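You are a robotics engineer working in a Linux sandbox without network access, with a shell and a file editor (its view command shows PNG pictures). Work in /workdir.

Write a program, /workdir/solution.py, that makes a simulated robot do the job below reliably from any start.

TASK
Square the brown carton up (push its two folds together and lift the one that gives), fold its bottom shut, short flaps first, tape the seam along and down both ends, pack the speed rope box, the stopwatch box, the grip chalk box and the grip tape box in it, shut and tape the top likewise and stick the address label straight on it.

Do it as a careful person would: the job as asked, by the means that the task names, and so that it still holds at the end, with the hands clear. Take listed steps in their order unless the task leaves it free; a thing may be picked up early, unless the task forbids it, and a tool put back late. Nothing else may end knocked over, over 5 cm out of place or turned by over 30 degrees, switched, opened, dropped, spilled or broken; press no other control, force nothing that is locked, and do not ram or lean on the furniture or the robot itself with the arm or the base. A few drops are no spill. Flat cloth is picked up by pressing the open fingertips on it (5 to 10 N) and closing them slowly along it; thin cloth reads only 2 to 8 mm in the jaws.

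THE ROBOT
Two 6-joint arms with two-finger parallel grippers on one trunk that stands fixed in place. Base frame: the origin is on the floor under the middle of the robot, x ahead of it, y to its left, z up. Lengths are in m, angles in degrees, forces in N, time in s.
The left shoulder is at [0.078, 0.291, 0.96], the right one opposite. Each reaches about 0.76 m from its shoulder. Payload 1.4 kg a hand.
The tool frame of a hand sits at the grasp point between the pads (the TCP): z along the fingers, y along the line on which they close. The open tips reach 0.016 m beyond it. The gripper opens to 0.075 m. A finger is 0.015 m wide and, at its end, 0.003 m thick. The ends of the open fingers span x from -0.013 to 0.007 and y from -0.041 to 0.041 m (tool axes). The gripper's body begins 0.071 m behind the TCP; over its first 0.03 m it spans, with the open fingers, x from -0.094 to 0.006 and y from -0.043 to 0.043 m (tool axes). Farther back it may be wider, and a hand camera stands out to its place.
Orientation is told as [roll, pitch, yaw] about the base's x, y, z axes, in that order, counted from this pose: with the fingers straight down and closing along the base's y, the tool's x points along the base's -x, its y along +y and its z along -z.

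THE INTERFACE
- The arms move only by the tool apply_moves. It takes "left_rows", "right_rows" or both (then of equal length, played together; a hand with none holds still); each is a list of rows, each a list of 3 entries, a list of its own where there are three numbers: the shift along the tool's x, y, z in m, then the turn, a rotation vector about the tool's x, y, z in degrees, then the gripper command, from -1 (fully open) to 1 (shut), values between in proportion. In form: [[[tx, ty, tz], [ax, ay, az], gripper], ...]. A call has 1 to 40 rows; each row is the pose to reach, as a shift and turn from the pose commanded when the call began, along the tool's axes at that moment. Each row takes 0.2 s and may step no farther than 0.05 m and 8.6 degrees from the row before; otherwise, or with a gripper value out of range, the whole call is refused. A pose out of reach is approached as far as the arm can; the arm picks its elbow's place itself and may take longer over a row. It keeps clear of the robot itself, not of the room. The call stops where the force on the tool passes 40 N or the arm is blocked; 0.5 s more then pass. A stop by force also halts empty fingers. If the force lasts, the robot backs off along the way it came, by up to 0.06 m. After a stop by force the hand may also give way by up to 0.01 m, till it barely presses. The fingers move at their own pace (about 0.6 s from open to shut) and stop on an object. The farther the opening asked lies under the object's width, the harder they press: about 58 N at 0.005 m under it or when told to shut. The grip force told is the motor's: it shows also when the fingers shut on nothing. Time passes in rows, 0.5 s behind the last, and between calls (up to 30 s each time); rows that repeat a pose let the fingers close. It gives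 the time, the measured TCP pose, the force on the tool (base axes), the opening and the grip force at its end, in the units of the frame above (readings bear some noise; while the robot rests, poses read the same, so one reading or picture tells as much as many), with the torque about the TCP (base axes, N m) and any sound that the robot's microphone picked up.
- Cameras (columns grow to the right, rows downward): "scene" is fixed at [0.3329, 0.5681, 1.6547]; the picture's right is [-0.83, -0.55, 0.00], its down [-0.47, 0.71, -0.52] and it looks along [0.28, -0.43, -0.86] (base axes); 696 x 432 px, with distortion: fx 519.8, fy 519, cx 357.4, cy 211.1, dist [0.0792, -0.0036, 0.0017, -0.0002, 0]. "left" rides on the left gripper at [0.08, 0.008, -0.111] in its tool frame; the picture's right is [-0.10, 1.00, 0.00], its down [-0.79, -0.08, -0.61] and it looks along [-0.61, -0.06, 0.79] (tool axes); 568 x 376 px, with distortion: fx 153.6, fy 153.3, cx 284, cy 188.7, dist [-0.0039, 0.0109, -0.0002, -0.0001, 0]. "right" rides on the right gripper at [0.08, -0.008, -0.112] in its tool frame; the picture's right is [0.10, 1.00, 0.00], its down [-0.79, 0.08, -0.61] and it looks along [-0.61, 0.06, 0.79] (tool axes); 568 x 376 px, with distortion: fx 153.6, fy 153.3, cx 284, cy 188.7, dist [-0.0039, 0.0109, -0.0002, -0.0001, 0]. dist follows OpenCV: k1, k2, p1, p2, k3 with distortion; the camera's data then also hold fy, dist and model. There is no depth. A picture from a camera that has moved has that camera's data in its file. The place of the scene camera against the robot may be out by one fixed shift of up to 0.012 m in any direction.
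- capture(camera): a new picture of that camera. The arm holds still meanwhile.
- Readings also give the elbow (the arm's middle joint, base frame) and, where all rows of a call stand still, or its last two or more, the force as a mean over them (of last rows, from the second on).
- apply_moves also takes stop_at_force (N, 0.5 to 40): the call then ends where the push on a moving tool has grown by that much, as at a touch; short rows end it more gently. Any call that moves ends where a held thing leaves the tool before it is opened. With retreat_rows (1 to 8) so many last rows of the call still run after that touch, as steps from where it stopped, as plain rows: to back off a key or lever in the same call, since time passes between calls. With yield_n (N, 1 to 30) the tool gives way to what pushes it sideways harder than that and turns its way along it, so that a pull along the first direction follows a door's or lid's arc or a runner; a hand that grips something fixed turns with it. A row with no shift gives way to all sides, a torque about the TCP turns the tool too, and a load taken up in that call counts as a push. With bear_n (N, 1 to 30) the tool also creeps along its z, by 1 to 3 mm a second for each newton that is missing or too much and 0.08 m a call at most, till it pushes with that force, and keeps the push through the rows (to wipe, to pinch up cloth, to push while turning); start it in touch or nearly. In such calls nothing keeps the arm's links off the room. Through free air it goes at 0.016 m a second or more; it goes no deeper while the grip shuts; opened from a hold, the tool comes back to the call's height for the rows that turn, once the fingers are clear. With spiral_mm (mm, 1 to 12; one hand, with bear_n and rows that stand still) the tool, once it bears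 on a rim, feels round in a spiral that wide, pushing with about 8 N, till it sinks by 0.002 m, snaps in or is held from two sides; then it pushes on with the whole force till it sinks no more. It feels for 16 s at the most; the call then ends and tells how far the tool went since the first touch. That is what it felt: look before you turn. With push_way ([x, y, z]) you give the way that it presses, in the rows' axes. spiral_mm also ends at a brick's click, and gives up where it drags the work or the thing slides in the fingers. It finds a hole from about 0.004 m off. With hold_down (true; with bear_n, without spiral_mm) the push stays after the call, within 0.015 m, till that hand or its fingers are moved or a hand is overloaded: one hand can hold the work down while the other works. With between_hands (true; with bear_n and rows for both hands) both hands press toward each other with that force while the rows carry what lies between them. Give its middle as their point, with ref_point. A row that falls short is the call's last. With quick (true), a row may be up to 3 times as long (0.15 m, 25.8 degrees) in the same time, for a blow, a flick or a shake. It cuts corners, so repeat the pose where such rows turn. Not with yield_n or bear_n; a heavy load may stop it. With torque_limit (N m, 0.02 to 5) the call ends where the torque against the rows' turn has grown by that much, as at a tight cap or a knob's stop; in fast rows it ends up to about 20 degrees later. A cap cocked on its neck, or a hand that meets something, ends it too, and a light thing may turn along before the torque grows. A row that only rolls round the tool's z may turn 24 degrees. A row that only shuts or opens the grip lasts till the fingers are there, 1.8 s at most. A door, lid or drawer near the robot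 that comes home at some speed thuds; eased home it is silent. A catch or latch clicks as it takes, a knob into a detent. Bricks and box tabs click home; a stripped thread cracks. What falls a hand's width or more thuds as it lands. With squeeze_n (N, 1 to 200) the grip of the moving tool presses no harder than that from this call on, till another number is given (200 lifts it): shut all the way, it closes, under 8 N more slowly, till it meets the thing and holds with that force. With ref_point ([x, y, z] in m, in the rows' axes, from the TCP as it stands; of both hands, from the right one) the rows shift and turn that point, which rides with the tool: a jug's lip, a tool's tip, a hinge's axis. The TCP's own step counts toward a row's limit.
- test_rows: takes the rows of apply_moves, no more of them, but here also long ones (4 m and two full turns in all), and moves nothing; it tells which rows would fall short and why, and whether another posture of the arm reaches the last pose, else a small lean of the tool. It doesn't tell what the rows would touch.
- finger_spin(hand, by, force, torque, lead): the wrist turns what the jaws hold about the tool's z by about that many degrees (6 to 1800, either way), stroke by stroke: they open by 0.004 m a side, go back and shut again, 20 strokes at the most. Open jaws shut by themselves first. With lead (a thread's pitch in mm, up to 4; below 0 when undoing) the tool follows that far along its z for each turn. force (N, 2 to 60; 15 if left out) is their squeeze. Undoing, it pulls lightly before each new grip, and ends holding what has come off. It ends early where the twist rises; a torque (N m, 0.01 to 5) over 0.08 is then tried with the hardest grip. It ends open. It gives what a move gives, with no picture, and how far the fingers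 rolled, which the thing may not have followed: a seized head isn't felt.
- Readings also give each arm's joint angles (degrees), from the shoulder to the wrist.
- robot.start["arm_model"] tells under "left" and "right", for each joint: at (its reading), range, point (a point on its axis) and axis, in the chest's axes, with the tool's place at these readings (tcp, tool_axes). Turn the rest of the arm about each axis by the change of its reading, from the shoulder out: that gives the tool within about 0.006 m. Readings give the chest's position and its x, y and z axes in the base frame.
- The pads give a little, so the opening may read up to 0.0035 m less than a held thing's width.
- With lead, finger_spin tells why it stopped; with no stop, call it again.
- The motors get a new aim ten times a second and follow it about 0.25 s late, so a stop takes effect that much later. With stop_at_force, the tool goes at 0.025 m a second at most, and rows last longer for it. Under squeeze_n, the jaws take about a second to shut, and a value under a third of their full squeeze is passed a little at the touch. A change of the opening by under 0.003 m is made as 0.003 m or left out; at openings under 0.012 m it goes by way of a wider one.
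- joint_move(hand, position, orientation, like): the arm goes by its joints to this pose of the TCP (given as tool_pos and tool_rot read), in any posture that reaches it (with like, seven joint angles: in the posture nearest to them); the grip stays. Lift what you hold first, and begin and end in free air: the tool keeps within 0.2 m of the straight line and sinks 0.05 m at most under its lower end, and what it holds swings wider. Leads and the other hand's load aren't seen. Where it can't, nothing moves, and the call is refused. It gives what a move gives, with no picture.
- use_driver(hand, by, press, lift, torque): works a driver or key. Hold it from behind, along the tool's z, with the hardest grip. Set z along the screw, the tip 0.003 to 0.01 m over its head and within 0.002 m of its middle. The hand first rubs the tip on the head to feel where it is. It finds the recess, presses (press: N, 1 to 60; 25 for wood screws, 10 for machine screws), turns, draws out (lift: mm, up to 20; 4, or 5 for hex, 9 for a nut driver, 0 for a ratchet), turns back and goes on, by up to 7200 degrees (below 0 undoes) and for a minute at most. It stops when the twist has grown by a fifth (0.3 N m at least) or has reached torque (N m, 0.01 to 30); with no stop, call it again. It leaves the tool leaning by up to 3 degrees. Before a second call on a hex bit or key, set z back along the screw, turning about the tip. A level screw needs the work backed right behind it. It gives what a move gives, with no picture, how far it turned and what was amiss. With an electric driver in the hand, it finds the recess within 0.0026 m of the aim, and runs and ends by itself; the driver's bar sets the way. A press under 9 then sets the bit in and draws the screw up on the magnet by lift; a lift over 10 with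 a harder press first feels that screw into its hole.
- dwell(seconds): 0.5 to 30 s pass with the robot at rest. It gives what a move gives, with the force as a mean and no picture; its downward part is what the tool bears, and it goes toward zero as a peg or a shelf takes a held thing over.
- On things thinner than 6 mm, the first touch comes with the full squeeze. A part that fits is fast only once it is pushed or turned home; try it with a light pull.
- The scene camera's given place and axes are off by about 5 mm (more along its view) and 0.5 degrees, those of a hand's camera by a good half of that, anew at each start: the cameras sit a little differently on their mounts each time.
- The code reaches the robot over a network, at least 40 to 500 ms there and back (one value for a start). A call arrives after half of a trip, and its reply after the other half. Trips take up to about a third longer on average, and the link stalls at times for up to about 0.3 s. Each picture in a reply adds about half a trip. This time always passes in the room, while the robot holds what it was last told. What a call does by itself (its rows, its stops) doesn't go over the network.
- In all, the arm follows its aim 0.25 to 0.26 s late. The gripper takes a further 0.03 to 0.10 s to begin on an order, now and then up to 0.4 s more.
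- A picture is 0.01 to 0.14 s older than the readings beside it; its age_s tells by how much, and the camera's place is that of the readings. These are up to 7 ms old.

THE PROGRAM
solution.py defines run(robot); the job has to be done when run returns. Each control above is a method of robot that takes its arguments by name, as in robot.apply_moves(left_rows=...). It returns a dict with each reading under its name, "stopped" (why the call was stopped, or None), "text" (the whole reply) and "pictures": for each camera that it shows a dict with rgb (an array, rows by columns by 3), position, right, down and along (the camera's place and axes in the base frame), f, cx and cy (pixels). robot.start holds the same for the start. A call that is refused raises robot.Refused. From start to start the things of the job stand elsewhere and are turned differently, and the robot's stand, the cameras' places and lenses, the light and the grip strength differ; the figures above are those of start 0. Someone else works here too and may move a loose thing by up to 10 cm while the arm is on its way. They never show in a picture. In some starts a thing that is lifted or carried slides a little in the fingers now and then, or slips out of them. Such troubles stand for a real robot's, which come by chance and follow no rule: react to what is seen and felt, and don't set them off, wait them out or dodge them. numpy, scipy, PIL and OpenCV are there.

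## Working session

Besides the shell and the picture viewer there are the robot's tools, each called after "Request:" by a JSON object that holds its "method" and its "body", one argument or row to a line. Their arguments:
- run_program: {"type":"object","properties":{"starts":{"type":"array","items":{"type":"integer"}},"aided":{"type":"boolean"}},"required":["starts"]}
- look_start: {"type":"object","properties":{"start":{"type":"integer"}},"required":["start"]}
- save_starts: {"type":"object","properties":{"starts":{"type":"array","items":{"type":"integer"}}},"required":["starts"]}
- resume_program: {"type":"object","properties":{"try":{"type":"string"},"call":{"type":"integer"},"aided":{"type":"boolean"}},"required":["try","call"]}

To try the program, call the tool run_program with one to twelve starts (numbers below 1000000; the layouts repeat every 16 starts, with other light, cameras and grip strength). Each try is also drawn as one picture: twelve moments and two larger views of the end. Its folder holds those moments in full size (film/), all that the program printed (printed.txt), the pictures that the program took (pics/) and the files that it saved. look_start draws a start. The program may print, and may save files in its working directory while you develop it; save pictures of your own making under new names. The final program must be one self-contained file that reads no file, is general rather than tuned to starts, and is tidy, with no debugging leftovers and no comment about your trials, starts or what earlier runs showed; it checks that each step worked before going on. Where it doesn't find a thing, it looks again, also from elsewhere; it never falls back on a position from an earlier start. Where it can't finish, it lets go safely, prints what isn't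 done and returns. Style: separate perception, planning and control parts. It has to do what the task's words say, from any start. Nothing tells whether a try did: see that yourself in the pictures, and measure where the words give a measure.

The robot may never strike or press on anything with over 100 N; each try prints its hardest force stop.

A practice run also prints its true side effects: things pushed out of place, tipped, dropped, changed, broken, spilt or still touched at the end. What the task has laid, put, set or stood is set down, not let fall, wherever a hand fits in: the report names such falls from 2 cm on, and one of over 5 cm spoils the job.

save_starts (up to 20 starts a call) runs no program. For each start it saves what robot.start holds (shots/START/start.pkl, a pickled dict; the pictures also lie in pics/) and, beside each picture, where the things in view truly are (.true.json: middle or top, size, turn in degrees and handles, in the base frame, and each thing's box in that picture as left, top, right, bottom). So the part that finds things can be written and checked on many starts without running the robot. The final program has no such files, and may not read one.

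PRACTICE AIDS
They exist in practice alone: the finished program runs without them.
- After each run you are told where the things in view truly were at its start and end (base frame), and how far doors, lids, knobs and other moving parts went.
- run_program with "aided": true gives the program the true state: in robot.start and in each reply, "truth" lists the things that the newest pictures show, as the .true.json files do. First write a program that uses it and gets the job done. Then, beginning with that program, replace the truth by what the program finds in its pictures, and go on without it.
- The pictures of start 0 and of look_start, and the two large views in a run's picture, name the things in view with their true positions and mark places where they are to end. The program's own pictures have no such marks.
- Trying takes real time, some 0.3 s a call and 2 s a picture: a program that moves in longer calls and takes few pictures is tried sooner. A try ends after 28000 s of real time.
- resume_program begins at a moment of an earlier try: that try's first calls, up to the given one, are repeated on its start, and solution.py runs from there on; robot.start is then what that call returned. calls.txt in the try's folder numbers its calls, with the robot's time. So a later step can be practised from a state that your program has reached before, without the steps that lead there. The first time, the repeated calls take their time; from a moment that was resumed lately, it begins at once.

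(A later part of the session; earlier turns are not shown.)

```bash
cd /workdir; cat dev/tr.sh; dev/tr.sh 101_start0 | cut -c1-190
```

```text
#!/bin/bash
# tr.sh run [first last]: compact trace
d=$(ls -d /workdir/runs/${1}*/ | tail -1)
grep -v "PRINT While" $d/trace.txt | sed -E 's/ zz1.0//g; s/([^0-9])0\.([0-9]{3})/\1.\2/g; s/-0\b/0/g; s/ [0-9.]+s *$//; s/ t0//; s/(grip |speed | box)//g; s/\[.stopped.*//; s/; the commanded.*//; s/ +/ /g; s/apply_moves None //' | awk -v a=${2:-0} -v b=${3:-99999} '{s=$0; sub(/^[ ~!]*/,"",s); n=s+0; if(n>0)m=n} m>=a && m<=b' | cut -c1-150
0 0s survey
 carton (.474,-.078,.729) y-82 zz0.0 sh3 up[0 0 0 0] ERR 0,0,0 y0.0 t1 sh0 up[0 0 0 0]
 mat (.530,-.076,.721) y-1 
 tape gun (.561,-.450,.749) y10 ERR 1,1,0 y0.3
 label feeder (.818,-.255,.756) y15 ERR -1,0,0 y0.5
 rope (.681,.251,.738) y157 ERR 0,-1,0 y0.2
 chalk (.756,.113,.738) y153 ERR -1,0,0 y-1.3
 tape (.517,.368,.737) y160 ERR 1,0,0 y0.4
 stopwatch (.445,.211,.734) y63 ERR 0,0,0 y0.2
 placard (.840,.120,.720) y0 
36 47s square_up
 36 47s drag_flat (.474,-.078,.729) y-98 zz0.0 sh3 up[0 0 0 0]
 ~40 carton 2v (.471,-.076,.728) y-82 zz0.0 sh3 up[0 0 0 0] sup0.59 ERR -2,1,0 y0.0 t1 sh0 up[0 0 0 0]
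 ~47 carton 2v (.481,-.083,.729) y-102 zz0.0 sh4 up[0 0 0 0] sup0.52 ERR 1,1,1 y0.2 t1 sh0 up[0 0 0 0]
 47 83s break_open
 47 83s take_by_the_folds
 ~51 carton 2v (.478,-.083,.729) y-102 zz0.0 sh4 up[0 0 0 0] sup0.49 ERR -2,1,1 y0.1 t1 sh0 up[0 0 0 0]
 ~69 carton 2v (.482,-.061,.757) y-103 zz0.0 sh25 up[0 0 0 0] sup0.41 ERR -1,2,-1 y0.3 sh0 up[0 0 0 0]
 69 131s overbend_folds
 69 131s take_by_the_folds
 ~73 carton 2v (.482,-.064,.759) y-103 zz0.0 sh27 up[0 0 0 0] sup0.48 ERR -1,-1,1 y0.1 sh1 up[0 0 0 0]
 ~89 carton 2v (.496,.015,.801) y-102 zz0.0 sh81 up[0 0 0 0] sup0.44 ERR -1,7,0 y0.0 sh-4 up[0 0 0 0]
 89 181s stand_on_its_head
 ~100 carton 2v NOT FOUND 0.5s true (.449,-.048,.846) y-91 sh73 up[0 0 0 0]
100 217s fold_bottom
 100 217s crease_short_flap left
 ~124 carton 2v NOT FOUND 0.5s true (.452,-.084,.845) y-90 sh95 up[0 0 8 0]
 124 261s crease_short_flap left
 ~149 carton 2v NOT FOUND 0.6s true (.453,-.070,.845) y-91 sh87 up[0 0 71 0]
 149 307s crease_short_flap right
 ~157 carton 2v NOT FOUND 0.5s true (.453,-.070,.845) y-91 sh87 up[0 -1 71 0]
 ~173 carton 2v NOT FOUND 0.5s true (.454,-.067,.845) y-90 sh87 up[71 -3 71 0]
 173 357s tow (.487,-.065,.846) y-33 sh87 up[71 -3 71 0]
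 ~182 carton 2v (.486,-.071,.846) y-34 sh87 up[71 -3 71 0] sup0.43 ERR 0,-1,0 y0.4 sh0 up[0 0 0 0]
 182 380s crease_long_flap 1
 182 380s turn_long_flap 1 68
 ~199 carton 2v (.488,-.066,.846) y-33 sh89 up[71 37 71 0] sup0.42 ERR 0,0,0 y0.1 sh1 up[-17 2 -11 1]
 199 428s crease_long_flap 3
 199 428s turn_long_flap 3 68
 ~212 carton 2v NOT FOUND 0.5s true (.484,-.068,.846) y-34 sh89 up[85 28 86 33]
 212 464s press_long_flaps
 ~225 carton 2v (.483,-.073,.846) y-29 sh91 up[85 47 86 48] sup0.40 ERR 1,-2,0 y0.1 sh1 up[-1 0 -1 1]
225 495s tape_seam
 225 495s lay_gun_ready
 225 495s shift_gun (.460,-.435,.749) y58 lay the tape gun ready
 225 495s take_gun
 ~227 tape gun 1v NOT FOUND 0.2s true (.560,-.451,.749) y10
 233 512s put_gun (.460,-.435,.749) y58
 ~239 tape gun 1v (.463,-.429,.749) y60 sup0.38 ERR 1,-2,0 y0.3
 240 528s hold_flaps_shut
 240 528s press_flaps_together
 ~246 carton 2v (.483,-.071,.846) y-29 sh89 up[90 90 90 90] sup0.42 ERR 2,0,0 y0.5 sh0 up[nan 0 0 0]
 246 541s take_gun
 ~248 tape gun 1v (.464,-.429,.749) y60 sup0.59 ERR 1,-1,0 y0.6
 255 560s run_gun_along
 true gun vs fit [-3. 0. -4.] [0. 4. 0.]
 ~259 cargo tape gun moved [0. 1. 2.] [0. -1. 0.] sup0.31 ERR(tool) [1. 1. 2.] tilt 91 mine 91
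 !! 261 ['heard: rip']
 !! 262 ['heard: rip']
 !! 263 ['heard: rip, rip, rip']
 !! 266 ['heard: rip, rip, rip, rip']
 !! 267 ['heard: rip']
 !! 268 ['heard: rip']
 !! 269 ['heard: rip']
 !! 271 ['heard: snap']
 274 630s put_gun (.462,-.427,.749) y60
 ~281 tape gun 1v (.464,-.424,.749) y56 sup0.45 ERR 4,1,0 y0.8
 ~285 carton 2v (.482,-.071,.846) y-28 sh90 up[90 91 90 55] sup0.41 ERR 0,0,0 y0.1 sh1 up[0 1 0 -36]
285 658s turn_over
 285 658s slide_by_the_sides (.455,-.070,.846) y0 sh90 up[90 90 90 90]
 ~295 carton 2v (.452,-.072,.846) y0 sh90 up[90 90 90 90] sup0.34 ERR -3,0,0 y-1.1 sh1 up[0 0 0 0]
 295 682s tumble_once
 ~304 carton 2v (.462,-.071,.826) y40 zz0.0 sh90 up[90 90 90 90] sup0.38 ERR 0,-1,0 y1.0 t1 sh0 up[nan 0 0 0]
 304 705s tumble_once
 ~313 carton 2v (.453,-.071,.772) y178 zz-1.0 sh89 up[90 90 90 90] sup0.43 ERR 1,-1,0 y0.9 sh-1 up[nan 0 0 0]
 313 731s spread_long_flaps
 ~331 carton 2v (.450,-.068,.772) y-1 sh91 up[0 -71 0 -69] sup0.54 ERR 0,0,0 y0.2 sh0 up[0 -3 -1 -2]
331 767s pack
 331 767s tow (.455,-.176,.772) y0 sh90 up[0 -68 1 -67]
 ~344 carton 2v (.453,-.177,.772) y0 sh90 up[0 -68 1 -67] sup0.43 ERR 1,0,0 y0.6 sh0 up[0 0 2 0]
 344 805s put_in rope
 344 805s hand_over rope
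 344 805s ferry rope (.415,.058,.740) y0
 ~346 rope 1v (.680,.250,.738) y157 sup0.62 ERR -1,-1,0 y0.2
 ~358 rope 1v (.413,.058,.740) y180 sup0.48 ERR 0,1,0 y0.3
 ~361 rope 1v (.415,.056,.740) y0 sup0.51 ERR 1,-1,0 y0.5
 ~372 carton 2v (.452,-.175,.772) y1 sh90 up[0 -67 -1 -67] sup0.44 ERR 0,2,0 y0.8 sh-1 up[0 0 0 0]
 ~372 cargo rope moved [-1. 0. 1.] [ 0. 0. 0.] sup0.39 ERR(tool) [-1. 0. 1.] tilt 2 mine 1
 378 888s shove_rope
 382 903s put_in chalk
 382 903s hand_over chalk
 382 903s ferry chalk (.430,.058,.740) y0
 382 903s drag_box chalk (.430,.058,.740) y0
 ~384 chalk 1v (.755,.113,.738) y154 sup0.53 ERR -1,0,0 y0.4
 ~388 chalk 1v (.712,.203,.738) y155 sup0.59 ERR -1,-4,0 y0.4
 388 922s ferry chalk (.430,.058,.740) y0
 ~390 chalk 1v (.712,.208,.738) y155 sup0.50 ERR -1,2,0 y0.0
 ~402 chalk 1v (.429,.055,.740) y180 sup0.42 ERR -2,1,0 y0.4
 ~405 chalk 1v (.432,.055,.740) y-1 sup0.48 ERR 0,0,0 y0.0
 ~415 carton 2v (.448,-.165,.772) y-2 sh92 up[0 -67 -1 -67] sup0.36 ERR -4,5,0 y-1.2 sh1 up[0 0 0 0]
 ~415 cargo chalk moved [-2. 1. 2.] [0. 0. 0.] sup0.57 ERR(tool) [0. 3. 2.] tilt 1 mine 1
 424 1007s put_in tape
 424 1007s hand_over tape
 424 1007s ferry tape (.430,.065,.739) y0
 ~426 tape 1v (.518,.368,.737) y160 sup0.64 ERR 2,-1,0 y0.6
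 ~438 tape 1v (.428,.061,.739) y180 sup0.63 ERR 1,0,0 y0.4
 ~441 tape 1v (.428,.061,.739) y-1 sup0.62 ERR 1,1,0 y0.3
 ~452 carton 2v (.448,-.166,.772) y-1 sh91 up[0 -67 -1 -67] sup0.34 ERR -4,4,0 y0.8 sh1 up[0 0 0 0]
 ~452 cargo tape moved [-7. 0. -4.] [0. -1. 0.] sup0.53 ERR(tool) [0. 3. 2.] tilt 1 mine 1
 457 1085s part_boxes
 463 1100s put_in stopwatch
 463 1100s hand_over stopwatch
 463 1100s ferry stopwatch (.430,.065,.736) y0
 ~465 stopwatch 1v (.446,.209,.734) y63 sup0.64 ERR 0,-2,0 y0.3
 ~475 stopwatch 1v (.431,.062,.736) y-1 sup0.65 ERR 1,1,0 y0.1
 ~478 stopwatch 1v (.430,.062,.736) y-1 sup0.63 ERR 0,1,0 y0.0
 ~489 carton 2v (.448,-.166,.772) y-1 sh91 up[0 -67 -1 -67] sup0.37 ERR -4,4,0 y0.8 sh1 up[0 0 0 0]
 ~489 cargo stopwatch moved [-5. 1. -1.] [0. -1. 0.] sup0.55 ERR(tool) [0. 2. 2.] tilt 1 mine 1
495 1174s fold_top
 495 1174s tow (.532,-.080,.772) y-28 sh90 up[0 -67 -1 -67]
 ~508 carton 2v (.521,-.086,.772) y-28 sh90 up[0 -67 -1 -67] sup0.33 ERR -1,-3,0 y0.8 sh0 up[0 0 -2 0]
 508 1215s press_top_short_flaps
 ~526 carton 2v NOT FOUND 0.6s true (.520,-.082,.772) y-29 sh90 up[69 -67 67 -67]
 526 1253s crease_spread_flap
 526 1253s turn_long_flap 1
 536 1289s take_over_flap
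 ~545 carton 2v (.516,-.085,.772) y-29 sh90 up[69 30 67 -67] sup0.35 ERR -2,-2,0 y0.0 sh0 up[-15 -1 -18 0]
545 1313s tape_seam
 545 1313s lay_gun_ready
 546 1318s hold_flaps_shut
 546 1318s bring_flaps_together
 546 1318s turn_long_flap 3
 554 1351s take_over_flap
 ~565 carton 2v (.518,-.082,.772) y-31 sh91 up[90 90 90 90] sup0.32 ERR 0,1,0 y-2.2 sh1 up[0 0 0 0]
 565 1376s take_gun
 ~568 tape gun 1v (.461,-.425,.749) y56 sup0.59 ERR 1,-1,0 y0.9
 573 1399s run_gun_along
 true gun vs fit [-1. 0. -1.] [0. 1. 0.]
 ~577 cargo tape gun moved [-1. 0. 0.] [0. -1. 0.] sup0.59 ERR(tool) [1. 1. 3.] tilt 91 mine 91
 !! 579 ['heard: rip, snap, rip']
 !! 580 ['heard: rip']
 !! 581 ['heard: rip, rip, rip']
 !! 582 ['left hand out of reach, approached as far as the arm can: row 7 (row 7: the arm would meet the other arm; short by .003 m and 1.0 degrees)']
 584 FAILED in run_gun_along: a pose was out of reach
 584 1431s recover
 ~590 carton 2v (.515,-.082,.772) y-29 sh90 up[78 92 79 91] sup0.45 ERR -2,1,0 y0.2 sh0 up[-12 1 -11 0]
 590 1439s put_gun (.460,-.424,.749) y57
 !! 592 ['heard: snap']
 ~597 tape gun 1v (.461,-.425,.749) y56 sup0.43 ERR 2,-2,0 y0.7
 597 1461s lay_gun_ready
 598 1466s hold_flaps_shut
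 598 1466s press_flaps_together
 ~604 carton 2v (.519,-.083,.772) y-30 sh91 up[90 90 90 90] sup0.37 ERR 1,0,0 y0.6 sh1 up[0 0 0 0]
 604 1478s take_gun
 ~606 tape gun 1v (.461,-.426,.749) y56 sup0.61 ERR 2,-3,0 y0.9
 610 1493s run_gun_along
 true gun vs fit [-1. 0. -2.] [0. 0. 0.]
 ~614 cargo tape gun moved [-1. 0. 1.] [0. 0. 0.] sup0.61 ERR(tool) [1. 0. 3.] tilt 91 mine 91
 !! 616 ['heard: rip']
 !! 617 ['heard: snap, rip']
 !! 618 ['heard: rip, rip, rip']
 !! 619 ['left hand out of reach, approached as far as the arm can: row 9 (row 9: the arm would meet the other arm; short by 0.01 m and 0.0 degrees)']
 621 FAILED in run_gun_along: a pose was out of reach
 621 1525s recover
 ~627 carton 2v (.516,-.082,.772) y-29 sh90 up[76 92 -41 91] sup0.48 ERR -2,0,0 y0.0 sh0 up[-14 2 -131 1]
 627 1533s put_gun (.459,-.423,.749) y57
 !! 629 ['heard: snap']
 ~634 tape gun 1v (.462,-.422,.749) y56 sup0.49 ERR 4,1,0 y0.7
 634 1555s lay_gun_ready
 635 1560s hold_flaps_shut
 635 1560s press_flaps_together
 ~641 carton 2v (.519,-.083,.772) y-29 sh90 up[90 90 90 90] sup0.36 ERR 1,0,0 y0.3 sh0 up[0 0 0 0]
 641 1572s take_gun
 ~643 tape gun 1v (.461,-.425,.749) y56 sup0.61 ERR 3,-2,0 y0.8
 647 1587s run_gun_along
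 true gun vs fit [-6. 0. -4.] [0. 4. 0.]
 ~651 cargo tape gun moved [-2. 1. 2.] [0. -1. 1.] sup0.30 ERR(tool) [1. 2. 2.] tilt 91 mine 91
 !! 653 ['heard: rip']
 !! 654 ['heard: snap, rip']
 !! 655 ['heard: rip, rip, rip']
 !! 656 ['left hand out of reach, approached as far as the arm can: row 9 (row 9: the arm would meet the other arm; short by .007 m and 0.0 degrees)']
 658 FAILED in run_gun_along: a pose was out of reach
 658 1620s recover
 ~664 carton 2v (.516,-.083,.772) y-29 sh90 up[76 93 -40 92] sup0.48 ERR -2,0,0 y0.3 sh0 up[-14 2 -130 1]
 664 FAILED in tape_seam: could not tape the seam
 PRINT STOPPED could not tape the seam
```

View /workdir/runs/101_start1/film.png

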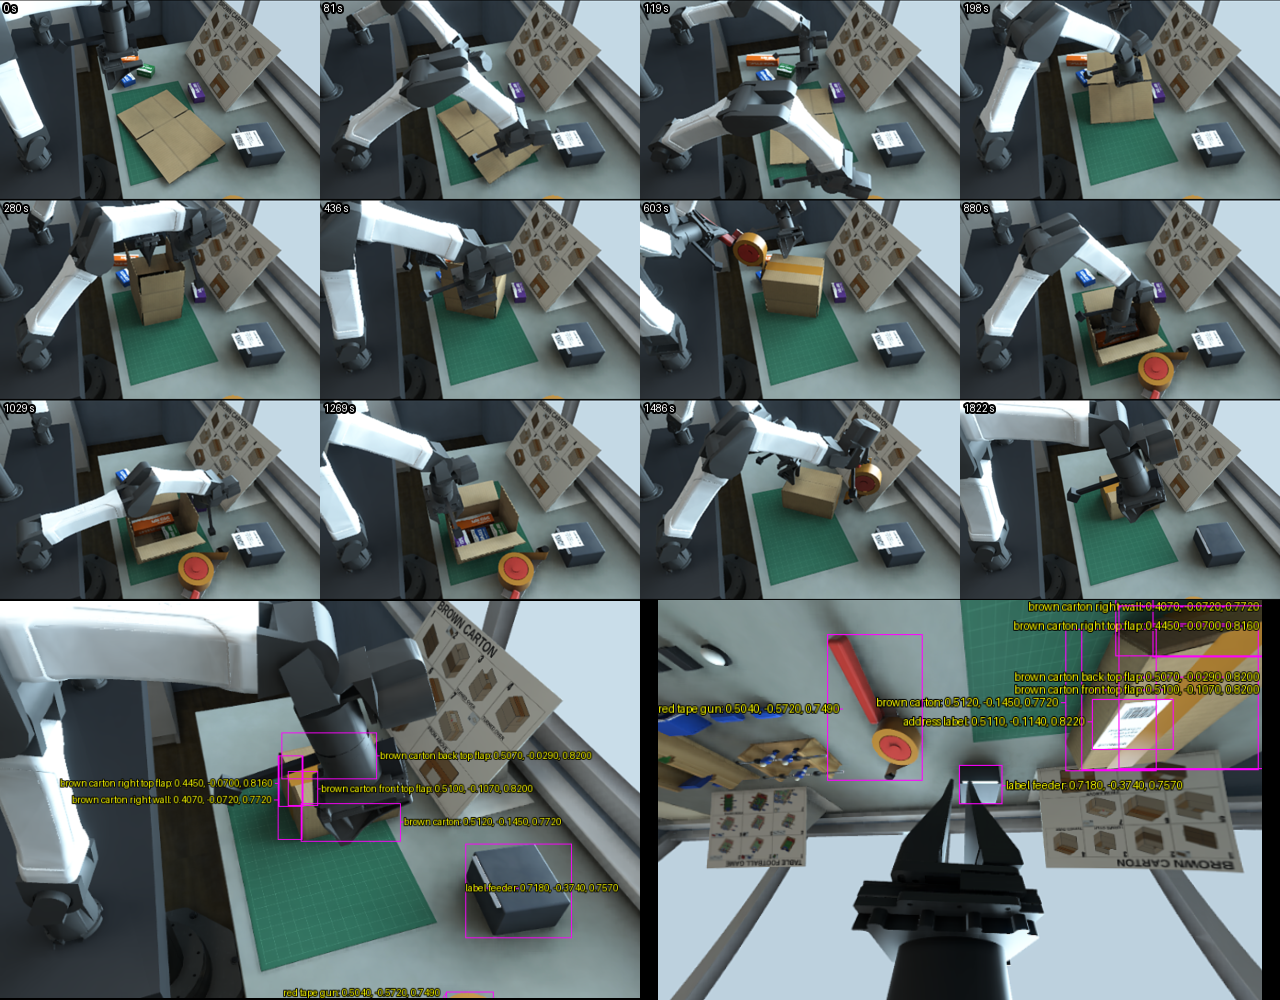

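```bash
cd /workdir; for r in 101_start0 101_start1; do ls -l --time-style=full-iso runs/$r/looks | awk 'NR==2{print $7} END{print $7}'; done; dev/tr.sh 101_start1 | grep -E "FAILED|NOT FOUND|!!|^[0-9]|cargo|label|recover|break_open|overbend" | cut -c1-170
```

```text
19:33:13.133072257
20:04:45.017152053
19:33:17.045072422
20:07:32.941159136
0 0s survey
 label feeder (.714,-.393,.756) y-8 ERR -1,-1,0 y0.6
36 48s square_up
 59 107s break_open
 82 158s overbend_folds
113 243s fold_bottom
 ~207 carton 2v NOT FOUND 0.5s true (.455,-.065,.846) y-33 sh89 up[86 28 87 33]
220 487s tape_seam
 ~222 tape gun 1v NOT FOUND 0.2s true (.492,-.582,.749) y-7
 ~232 tape gun 1v NOT FOUND 0.2s true (.459,-.458,.750) y46
 ~250 cargo tape gun moved [-2. 1. 0.] [0. 1. 1.] sup0.31 ERR(tool) [1. 2. 3.] tilt 90 mine 90
 !! 252 ['heard: rip']
 !! 253 ['heard: rip']
 !! 254 ['heard: rip, rip, rip']
 !! 257 ['heard: rip, rip, rip']
 !! 258 ['heard: rip']
 !! 259 ['heard: rip']
 !! 262 ['heard: snap']
277 652s turn_over
324 768s pack
 ~362 cargo rope moved [0. 0. 0.] [0. 0. 0.] sup0.51 ERR(tool) [0. -2. 6.] tilt 0 mine 0
 ~396 cargo chalk moved [-4. 1. -2.] [0. 0. 0.] sup0.64 ERR(tool) [-1. 2. 2.] tilt 1 mine 0
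 425 FAILED in ferry: the fingers met something
 425 1025s recover
 ~460 cargo tape moved [-3. 1. -2.] [0. 0. 0.] sup0.59 ERR(tool) [-2. 3. 2.] tilt 1 mine 1
 479 FAILED in ferry: the fingers met something
 479 1162s recover
 ~488 carton 2v NOT FOUND 0.5s true (.416,-.248,.772) y0 sh90 up[0 -63 0 -62]
 ~515 cargo stopwatch moved [2. 1. 4.] [0. 0. 1.] sup0.61 ERR(tool) [-2. 2. 3.] tilt 0 mine 0
521 1256s fold_top
 ~551 carton 2v NOT FOUND 0.6s true (.519,-.084,.772) y-36 sh90 up[69 -63 68 -62]
 ~569 carton 2v NOT FOUND 0.6s true (.519,-.086,.772) y-35 sh90 up[84 32 85 -62]
569 1387s tape_seam
 ~602 cargo tape gun moved [-3. 1. -3.] [0. 1. 0.] sup0.33 ERR(tool) [1. 3. 3.] tilt 90 mine 90
 !! 604 ['heard: rip, snap, rip, snap, rip']
 !! 605 ['heard: snap, rip']
 !! 606 ['heard: rip, rip, rip']
 !! 607 ['left hand out of reach, approached as far as the arm can: row 9 (row 9: the arm would meet the other arm; short by .015 m and 0.0 degrees)',
 609 FAILED in run_gun_along: a pose was out of reach
 609 1501s recover
 !! 617 ['heard: snap']
 ~642 cargo tape gun moved [-1. 0. 0.] [0. 1. 0.] sup0.36 ERR(tool) [1. 1. 3.] tilt 91 mine 90
 !! 644 ['heard: rip, snap, rip, snap, rip']
 !! 645 ['heard: snap, rip']
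 !! 646 ['heard: rip, rip, rip']
 !! 649 ['heard: rip, rip, rip']
 !! 650 ['heard: rip']
 !! 651 ['heard: rip']
 !! 654 ['heard: snap']
668 1669s return_gun
 ~670 tape gun 1v NOT FOUND 0.3s true (.462,-.451,.750) y44
 ~679 tape gun 1v NOT FOUND 0.3s true (.493,-.585,.749) y-8
679 1693s stick_label
 689 1720s lay_label
 689 1720s take_label
 ~691 label feeder 1v (.711,-.393,.756) y-7 sup0.22 ERR -3,-1,0 y0.0
 ~702 cargo address label moved [-7. 0. 0.] [0. -7. 0.] sup0.30 ERR(tool) [-9. -1. -2.] tilt 40 mine 35
 ~723 address label 2v NOT FOUND 0.2s true (.510,-.128,.822) y-4
723 1814s finish
```

```bash
cd /workdir; cat dev/src/30_control.py; cat dev/src/25_planning.py
```

```text
# =====================================================================================
# Control: motion of the two hands
# =====================================================================================

class Hands:
    """Moves the hands along paths of true poses, making up for the joints' offsets, give and friction."""

    FRICTION, LOAD_FRICTION = vec(0.45, 0.33, 0.3, 0.75, 0.7, 0.75), 0.17
    STIFFNESS, GREATEST_GIVE = np.radians(vec(80, 80, 80, 10, 10, 10)), vec(9.6, 9.6, 9.6, 13, 25, 13)

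    def __init__(self, robot):
        self.robot, self.reading, self.heard = robot, robot.start, []
        self.arms = {hand: Arm(hand) for hand in HANDS}
        self.sent = {hand: self.read_pose(hand) for hand in HANDS}
        self.jaws = {hand: WIDE for hand in HANDS}
        self.load = {hand: None for hand in HANDS}
        self.aim, self.lead, self.trim, self.push = {}, {}, {}, {}
        for hand, arm in self.arms.items():
            arm.mount = arm.nominal_mount = self.sent[hand].inverse() @ Camera(robot.start["pictures"][hand]).pose
            self.aim_at_rest(hand)

    # ---- readings

    def call(self, control, **arguments):
        reply = getattr(self.robot, control)(**arguments)
        if "left_tool_pos" in reply:
            self.reading = reply
        self.heard += [word for line in re.findall(r"heard: (.*)", reply["text"]) for word in re.findall(r"\w+", line)]
        return reply

    def read_pose(self, hand):
        return Pose(self.reading[hand + "_tool_pos"], from_rpy(*self.reading[hand + "_tool_rot"]))

    def readings(self, hand):
        return np.delete(np.array(self.reading[hand + "_joint angles"], float), 2)

    def opening(self, hand):
        return self.reading[hand + "_width"]

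    def torques(self, hand, angles, wrench):
        """The joints' torques that exert this wrench and bear what the hand carries."""
        arm = self.arms[hand]
        if self.load[hand]:
            weight, centre = self.load[hand]
            wrench = wrench + weight * np.r_[Z, np.cross(arm.tool(angles).R @ centre, Z)]
        return arm.jacobian(angles).T @ wrench

    def angles(self, hand):
        """The joints' true angles."""
        arm = self.arms[hand]
        angles = self.readings(hand) + arm.offsets
        return angles - arm.FLEX * (arm.weight(angles) + self.torques(hand, angles, self.push[hand]))

    def pose(self, hand):
        """Where the tool truly is."""
        return self.arms[hand].tool(self.angles(hand))

    def target(self, hand):
        """Where the tool was last told to be."""
        return self.arms[hand].tool(self.aim[hand])

    def lag(self, hand):
        """By how much the fingertips fall short of their target."""
        return self.target(hand).at(TIP) - self.pose(hand).at(TIP)

    def exerted(self, hand):
        """The force that the tool exerts, from how far the joints are held back."""
        arm, angles = self.arms[hand], self.angles(hand)
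        told = Arm(hand).solve(self.sent[hand]) - self.lead[hand] - self.trim[hand]
        torque = self.STIFFNESS * (told - self.readings(hand)) - self.torques(hand, angles, np.zeros(6))
        J = arm.jacobian(angles)
        at_tip = J[:3] + np.cross(J[3:].T, arm.tool(angles).R @ TIP).T
        weight = 1 / (self.STIFFNESS * self.FRICTION + self.LOAD_FRICTION * abs(arm.weight(angles)))
        return np.linalg.lstsq(at_tip.T * weight[:, None], torque * weight, rcond=None)[0]

    def picture(self, hand):
        """A view from a hand's camera, with the robot's own parts marked in it."""
        view, arm, other = View(self.call("capture", camera=hand)["pictures"][hand], hand), self.arms[hand], OTHER[hand]
        view.angles, view.pose = self.angles(hand) - arm.offsets, self.pose(hand) @ arm.mount
        view.hidden = gripper_mask(view, arm, self.opening(hand))
        own = arm_balls(arm, self.angles(hand), self.opening(hand))[-11:]
        view.mark_robot(np.vstack([own, arm_balls(self.arms[other], self.angles(other), self.opening(other))]))
        return view

    # ---- motion

    def aim_at_rest(self, hand):
        self.lead[hand], self.trim[hand], self.push[hand] = np.zeros((3, 6))
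        self.aim[hand] = self.angles(hand)

    def order(self, hand, angles, wrench):
        """The readings to ask for, friction aside, to stand at these angles with this wrench; and the friction there."""
        arm, torques = self.arms[hand], self.torques(hand, angles, wrench)
        borne = arm.weight(angles) + torques
        return (angles - arm.offsets + arm.FLEX * borne + torques / self.STIFFNESS,
                self.FRICTION + self.LOAD_FRICTION * abs(borne) / self.STIFFNESS)

    def bearable(self, hand, angles, wrench):
        """As much of the wrench as the joints can exert without the robot taking the arm for blocked."""
        idle, friction = self.order(hand, angles, np.zeros(6))
        give = (1 + self.LOAD_FRICTION) * abs(self.order(hand, angles, wrench)[0] - idle)
        return wrench / max(1, (give / (self.GREATEST_GIVE - friction)).max())

    def play(self, tracks, rest=1, **options):
        """Plays tracks of (angles, jaws, wrench), one entry a row, for one hand or both together."""
        rows = {}
        for hand, track in tracks.items():
            arm, lead, trim = self.arms[hand], self.lead[hand], self.trim[hand]
            last, rows[hand] = self.order(hand, self.aim[hand], self.push[hand])[0], []
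            for angles, jaws, wrench in track + track[-1:] * rest:
                order, friction = self.order(hand, angles, wrench)
                lead = np.clip(lead + 6 * (order - last), -friction, friction)
                trim, last = trim * np.exp(-abs(order - last) / 12), order
                rows[hand].append((arm.nominal(np.clip(order + lead + trim, arm.LOW + 0.3, arm.HIGH - 0.3)), jaws))
            self.aim[hand], self.lead[hand], self.trim[hand], self.push[hand] = angles, lead, trim, wrench
        steps, last = [], {hand: self.sent[hand] for hand in tracks}
        for row in zip(*rows.values()):
            gaps = np.array([last[hand].gap(pose) for hand, (pose, _) in zip(tracks, row)])
            parts = int((gaps / (0.048, 8.3)).max()) + 1
            steps += [{hand: (last[hand].blend(pose, k / parts), jaws) for hand, (pose, jaws) in zip(tracks, row)}
                      for k in range(1, parts + 1)]
            last = {hand: pose for hand, (pose, _) in zip(tracks, row)}
        for begin in range(0, len(steps), 40):
            self.send(steps[begin:begin + 40], options)

    def send(self, steps, options):
        arguments = {}
        for hand in steps[0]:
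            back = self.sent[hand].inverse()
            moves = [(back @ step[hand][0], step[hand][1]) for step in steps]
            arguments[hand + "_rows"] = [[move.p.tolist(), rotvec(move.R).tolist(), float(np.clip(1 - 2 * jaws / WIDE, -1, 1))]
                                         for move, jaws in moves]
            self.sent[hand], self.jaws[hand] = steps[-1][hand]
        reply = self.call("apply_moves", **arguments, **options)
        if reply["stopped"] or "out of reach" in reply["text"]:
            for hand in HANDS:
                self.resync(hand)
            raise Failed(reply["stopped"] or "a pose was out of reach")

    def resync(self, hand):
        """Makes the commanded pose known again after a call that ended early."""
        pose = self.read_pose(hand)
        with contextlib.suppress(self.robot.Refused):
            self.call("joint_move", hand=hand, position=pose.p.tolist(), orientation=to_rpy(pose.R).tolist(),
                      like=list(self.reading[hand + "_joint angles"]))
        self.sent[hand] = pose
        self.aim_at_rest(hand)

    def follow(self, speed=0.12, spin=30.0, rest=1, curved=False, options=None, **paths):
        """Moves through waypoints (poses or Ways), given per hand; both hands keep in step.

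        Legs are straight, or with `curved` straight in joint space."""
        tracks = {hand: [] for hand in paths}
        state = {hand: (self.target(hand), self.aim[hand], self.jaws[hand], self.push[hand]) for hand in paths}
        for ways in zip(*paths.values()):
            goal, count = {}, 1
            for hand, way in zip(paths, ways):
                way = way if isinstance(way, Way) else Way(way)
                before, angles_before, jaws, wrench_before = state[hand]
                pose = way.pose_for(self.arms[hand]) if way.pose else before
                angles = self.reach(hand, pose) if way.pose else angles_before
                wrench = wrench_before if way.push is None else np.r_[way.push, np.cross(pose.R @ way.at, way.push)]
                goal[hand] = (pose, angles, jaws if way.jaws is None else way.jaws, self.bearable(hand, angles, wrench))
                distance, angle = before.gap(pose)
                seconds = max(distance / speed, angle / spin, abs(angles - angles_before).max() / (1.5 * spin),
                              np.linalg.norm((wrench - wrench_before)[:3]) / 12)
                count = max(count, int(np.ceil(seconds / 0.2 - 1e-3)))
            for hand in paths:
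                (a, qa, _, wa), (b, qb, jaws, wb) = state[hand], goal[hand]
                tracks[hand] += [(qa + t * (qb - qa) if curved or a is b else self.reach(hand, a.blend(b, t)),
                                  jaws, wa + t * (wb - wa)) for t in np.arange(1, count + 1) / count]
            state = goal
        for hand, track in tracks.items():
            (before, _, _), (angles, jaws, wrench) = ([(self.aim[hand], 0, 0)] + track)[-2:]
            track[-1:-1] = [(before + t * (angles - before), jaws, wrench) for t in (0.6, 0.88) if rest]
        self.play(tracks, rest, **(options or {}))

    def reach(self, hand, pose):
        angles = self.arms[hand].solve(pose)
        if self.arms[hand].margin(angles) < -4:
            raise Failed(f"the {hand} hand cannot reach {np.round(pose.p, 3).tolist()}")
        return angles

    def move(self, hand, *waypoints, **settings):
        self.follow(**{hand: waypoints}, **settings)

    def together(self, *moments, **settings):
        """Moves through moments, each of which gives the waypoints of the hands by name."""
        self.follow(**{hand: [moment[hand] for moment in moments] for hand in moments[0]}, **settings)

    def shift(self, hand, by, **settings):
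        self.move(hand, self.arms[hand].eased(self.target(hand) + by), **settings)

    def settle(self, *hands):
        """In free air, trims away what the hands are off their targets."""
        for _ in range(3):
            off = [hand for hand in hands if np.linalg.norm(self.lag(hand)) > 0.002]
            if not off:
                return
            for hand in off:
                error, friction = self.aim[hand] - self.angles(hand), self.order(hand, self.aim[hand], self.push[hand])[1]
                way, astray = np.sign(error), abs(error) > 0.12
                ahead = np.clip(way * (self.lead[hand] + self.trim[hand] + error), 0.8 * friction, friction + 1.5)
                self.lead[hand] = np.where(astray, way * friction, self.lead[hand])
                self.trim[hand] = np.where(astray, way * (ahead - friction), self.trim[hand])
            self.follow(**{hand: [Way()] for hand in off})

    def set_jaws(self, hand, *openings):
        self.move(hand, *[Way(jaws=opening) for opening in openings], rest=3)

    def grip(self, hand, squeeze):
        """Shuts the jaws with this force and returns the opening at which they stopped."""
        self.move(hand, Way(jaws=SHUT), rest=6, options={"squeeze_n": squeeze})
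        return self.opening(hand)


# =====================================================================================
# Planning: places, grasps, viewpoints and routes
# =====================================================================================

HOME, PARK, HIGH = vec(5, 10, 85, 65, 90, 0), vec(-15, 10, 85, 65, 90, 0), vec(0, 5, 70, 60, 90, 0)
LOOKOUTS = [vec(*posture) for posture in itertools.product((-15, 0, 15, 30), (-10, 12, 35), (65, 85, 105), (25, 55, 80), (60, 90, 120), (0,))]
SIDE_ZONE = Block(Pose((0.5, -0.855, TABLE)), (1.0, 0.4, 0.15))
NOTHING = np.zeros((0, 4))


def clearance(balls, obstacles):
    return (obstacles.distances(balls[:, :3]) - balls[:, 3]).min(initial=1.0)


def apart(first, second):
    """The gap between two arms' balls. The robot keeps a wide berth about its upper arms."""
    radii = [balls[:, 3] + 0.04 * (np.arange(len(balls)) >= len(balls) - 5) for balls in (first, second)]
    return (np.linalg.norm(first[:, None, :3] - second[:, :3], axis=-1) - radii[0][:, None] - radii[1]).min()


class Limb:
    """An arm as it stands, with its jaws' opening and the balls, in the tool's frame, of what it carries."""

    def __init__(self, arm, angles, jaws, cargo=NOTHING):
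        self.arm, self.angles, self.jaws, self.cargo = arm, angles, jaws, cargo

    def at(self, angles):
        return Limb(self.arm, angles, self.jaws, self.cargo)

    def balls(self):
        return np.vstack([placed(self.cargo, self.arm.tool(self.angles)), arm_balls(self.arm, self.angles, self.jaws)])

    def ways_off(self):
        """Postures above this one."""
        tool = self.arm.tool(self.angles)
        shifts = (0.05 * Z, 0.12 * Z, 0.04 * Z - 0.06 * tool.R[:, 2])
        postures = [self.arm.solve(self.arm.eased(tool + shift)) for shift in shifts]
        return [posture for posture in postures if self.arm.margin(posture) > 0]


class Planner:
    """Plans among the things as they were last seen. An ease of 1 is comfortable, one of 0 only just possible."""

    def __init__(self, arms, things):
        self.arms, self.things = arms, things

    def others(self, *names):
        return [thing for name, thing in self.things.items() if thing and name not in names + ("mat",)]

    def obstacles(self, *without):
        return Blocks([SIDE_ZONE] + hulls(self.others(*without)))

    def table(self):
        return Blocks([Block(self.things["mat"].pose @ Pose((0.5 - MAT_SIZE[0] / 2, 0, -0.1)), (1, 2, 0.2))])

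    def overhang(self, thing):
        """What it counts against a place that the thing stands out over the table's front edge, or the carton over the mat."""
        local = self.things["mat"].pose.local(thing.footing())[:, :2]
        off_table, off_mat = (-local[:, 0] - MAT_SIZE[0] / 2).max(), (abs(local) - MAT_SIZE[:2] / 2).max()
        return max(0, off_table - 0.03) / 0.03 + np.clip(off_mat - 0.03, 0, 0.05) / 0.25 * isinstance(thing, Carton)

    def ease(self, name, shapes, moments, enough=-9.0):
        """The ease with which these shapes of a thing, and the hands at these moments, fit in; gives up under `enough`."""
        obstacles, table = self.obstacles(name), self.table()
        worst = min([1.0] + [clearance(thing_balls(shape), obstacles) / 0.012 for shape in shapes])
        for moment in moments:
            bodies = []
            for hand, way in moment.items():
                arm = self.arms[hand]
                pose = arm.eased(way.pose, 8) if way.loose else way.pose
                angles = arm.solve(pose)
                worst = min(worst, arm.margin(angles) / 8, 1 - pose.gap(way.pose)[1] / 40)
                if worst < enough or angles is None:
                    return worst
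                bodies.append(arm_balls(arm, angles, WIDE if way.jaws is None else way.jaws))
                worst = min(worst, clearance(bodies[-1], obstacles) / 0.012, clearance(bodies[-1][2 * len(FINGER_BALLS):], table) / 0.012)
            if len(bodies) == 2:
                worst = min(worst, apart(*bodies) / 0.012)
        return worst

    def merit(self, name, thing, needs, enough=-9.0):
        """How good the thing's place is for needs(thing), which gives shapes and moments."""
        overhang = self.overhang(thing)
        return -9.0 if 1 - overhang < enough else self.ease(name, *needs(thing), enough + overhang) - overhang

    def station(self, name, wish, needs, turns=(0,), reach=0.12):
        """The thing at the best place near the wished one."""
        steps = np.arange(-reach, reach + 1e-6, 0.015)
        best, best_score = wish, -9.0
        for cost, *change in sorted((math.hypot(x, y) / 0.3 + abs(turn) / 70, x, y, turn) for x in steps for y in steps for turn in turns):
            if 1 - cost < best_score:
                break
            score = self.merit(name, wish.varied(*change), needs, best_score + cost) - cost
            if score > best_score:
                best, best_score = wish.varied(*change), score
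        return best

    def glide(self, name, thing, goal, *hindrances, detours=True):
        """Poses by which a thing slides to its goal without touching the others, and the clearance that it keeps."""
        obstacles = Blocks([SIDE_ZONE] + hulls(self.others(name) + list(hindrances)))
        balls = placed(thing_balls(thing), thing.pose.inverse())
        wanted = min(0.012, *(clearance(placed(balls, pose), obstacles) - 0.002 for pose in (thing.pose, goal.pose)))

        def room(path):
            poses = [a.blend(b, t) for a, b in zip([thing.pose] + path, path) for t in np.linspace(0.1, 1, 10)]
            return min(wanted, *(clearance(placed(balls, pose), obstacles) for pose in poses))

        bends = sorted(itertools.product((-0.1, -0.05, 0, 0.05), (-0.1, -0.05, 0, 0.05, 0.1), (0.1, 0.5, 0.9)), key=lambda d: math.hypot(*d[:2]))
        halfway = (thing.pose.p + goal.pose.p) / 2
        path = [goal.pose]
        if detours and room(path) < wanted:
            path = max([path] + [[Pose(halfway + (x, y, 0), thing.pose.blend(goal.pose, t).R), goal.pose] for x, y, t in bends], key=room)
        return path, room(path)

    def box_holds(self, name):
        """The ways to take hold of a box where it lies, best first: score, hand and grasp."""
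        box, holds = self.things[name], []
        for cost, grasp, opening in box_holds(box):
            if holds and 1 - cost < holds[0][0] - 0.4:
                break
            for hand in HANDS:
                way = Way(box.pose @ grasp, opening)
                score = self.ease(name, [], [{hand: way}], enough=0.2)
                if score > 0.2:
                    holds = sorted(holds + [(score - cost, hand, Way(grasp, opening))], key=lambda hold: -hold[0])
        return holds

    def drag(self, name, spot):
        """The hand, its touch and the goal for drawing a box toward a spot; None if there is no way."""
        box, mat = self.things[name], self.things["mat"]
        step = [] if box.on_the_mat() else [mat.but(pose=mat.pose + 0.015 * Z)]

        def worth(there, cost, hand, touch):
            return self.ease(name, [], [{hand: Way(there.pose @ touch, SHUT)}], enough=-1) - cost

        def far(there):
            outreach = min(np.linalg.norm((there.pose.p - arm.base.p)[:2]) for arm in self.arms.values())
            return np.linalg.norm(there.pose.p - spot.pose.p) + 4 * max(0, outreach - 0.58)

        touches = [(cost, hand, touch) for hand, arm in self.arms.items() for cost, touch in box_drags(arm, box)
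                   if arm.reaches(box.pose @ touch) > 1]
        touches = sorted(touches, key=lambda touch: -worth(box, *touch))[:12]
        goals = [box.varied(length * cosd(way), length * sind(way), 0) for way in range(0, 360, 15) for length in (0.02, 0.04, 0.07, 0.1)]
        for goal in sorted(goals, key=far):
            if not touches or far(goal) > far(box) - 0.008:
                return None
            path, room = self.glide(name, box, goal, *step, detours=False)
            if room > min(0.002, self.glide(name, box, box, *step, detours=False)[1] - 0.001):
                best = max(touches, key=lambda touch: min(worth(box, *touch), worth(goal, *touch)))
                if worth(goal, *best) > min(worth(box, *touches[0]), -0.6) - 0.3 > -2.2:
                    return *best[1:], goal

    def route(self, limb, goal, other):
        """The postures by which an arm gets to its goal, and by how much it keeps more than the wanted clearance."""
        obstacles, table, beside, arm = self.obstacles(), self.table(), other.balls(), limb.arm

        def room(angles):
            balls = limb.at(angles).balls()
            return min(clearance(balls, obstacles), clearance(balls, table), apart(balls, beside) + 0.005, (arm.margin(angles) + 3) / 100)

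        ends = [(arm.tool(angles).p, room(angles) - 0.004) for angles in (limb.angles, goal)]

        @functools.cache
        def slack(a, b):
            postures = np.linspace(nodes[a], nodes[b], 2 + int(abs(nodes[a] - nodes[b]).max() / 3))[1:]
            return min(room(q) - min(0.025, *(least + 0.1 * np.linalg.norm(arm.tool(q).p - p) for p, least in ends)) for q in postures)

        nodes, stages = [limb.angles, goal], []
        for postures in (limb.ways_off(), [HOME, PARK, HIGH], limb.at(goal).ways_off()):
            stages.append([()] + [(len(nodes) + k,) for k in range(len(postures))])
            nodes += postures
        paths = sorted(((0, *sum(vias, ()), 1) for vias in itertools.product(*stages)),
                       key=lambda path: sum(abs(nodes[a] - nodes[b]) @ (2, 2, 1.5, 1, 1, 0.5) + 5 for a, b in zip(path, path[1:])))
        best = None
        for path in paths:
            least = min(slack(a, b) for a, b in zip(path, path[1:]))
            if best is None or least > best[1]:
                best = [nodes[k] for k in path[1:]], least
            if least >= 0:
                break
        return best

    def routes(self, limbs, goals):
        """The hands' routes in the order in which they are best taken, and their least slack."""
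        best = None
        for order in itertools.permutations(goals):
            now, plan, least = dict(limbs), [], 1.0
            for hand in order:
                postures, slack = self.route(now[hand], goals[hand], now[OTHER[hand]])
                now[hand], least = now[hand].at(goals[hand]), min(least, slack)
                plan.append((hand, postures))
            if best is None or least > best[1]:
                best = plan, least
            if least >= 0:
                break
        return best

    def lookout(self, limb, other, lens, points, hiding, seen_from, facing=None):
        """The posture that shows these points best, past the hiding blocks and from elsewhere than the places seen from.

        They may be of a surface that is facing some way."""
        arm, lens, beside, hiding = limb.arm, copy.copy(lens), other.balls(), Blocks(hiding)

        def worth(angles):
            lens.pose = arm.tool(angles) @ arm.mount
            rays = points - lens.pose.p
            distances = np.linalg.norm(rays, axis=1)
            rays, centres = rays / distances[:, None], beside[:, :3] - lens.pose.p
            along = rays @ centres.T
            behind_arm = ((centres ** 2).sum(1) - along ** 2 < beside[:, 3] ** 2) & (along > 0) & (along < distances[:, None])
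            seen = lens.shows(points) & ~behind_arm.any(1) & (hiding.hits(lens.pose.p, rays).min(0, initial=9) > distances)
            novelty = min([1.0] + [np.linalg.norm(lens.pose.p - place) / 0.2 for place in seen_from])
            fullness = np.minimum(1, 0.25 / distances) * (1 if facing is None else np.maximum(0, -rays @ facing))
            return (seen * fullness).mean() * (0.2 + 0.8 * novelty) - abs(angles - limb.angles).max() / 600

        obstacles, table = self.obstacles(), self.table()
        for angles in sorted(LOOKOUTS + [limb.angles], key=worth, reverse=True):
            balls = limb.at(angles).balls()
            if angles is limb.angles or min(clearance(balls, obstacles), clearance(balls, table) - 0.03, apart(balls, beside),
                                            arm.margin(angles) / 200) > 0.04:
                return angles
```

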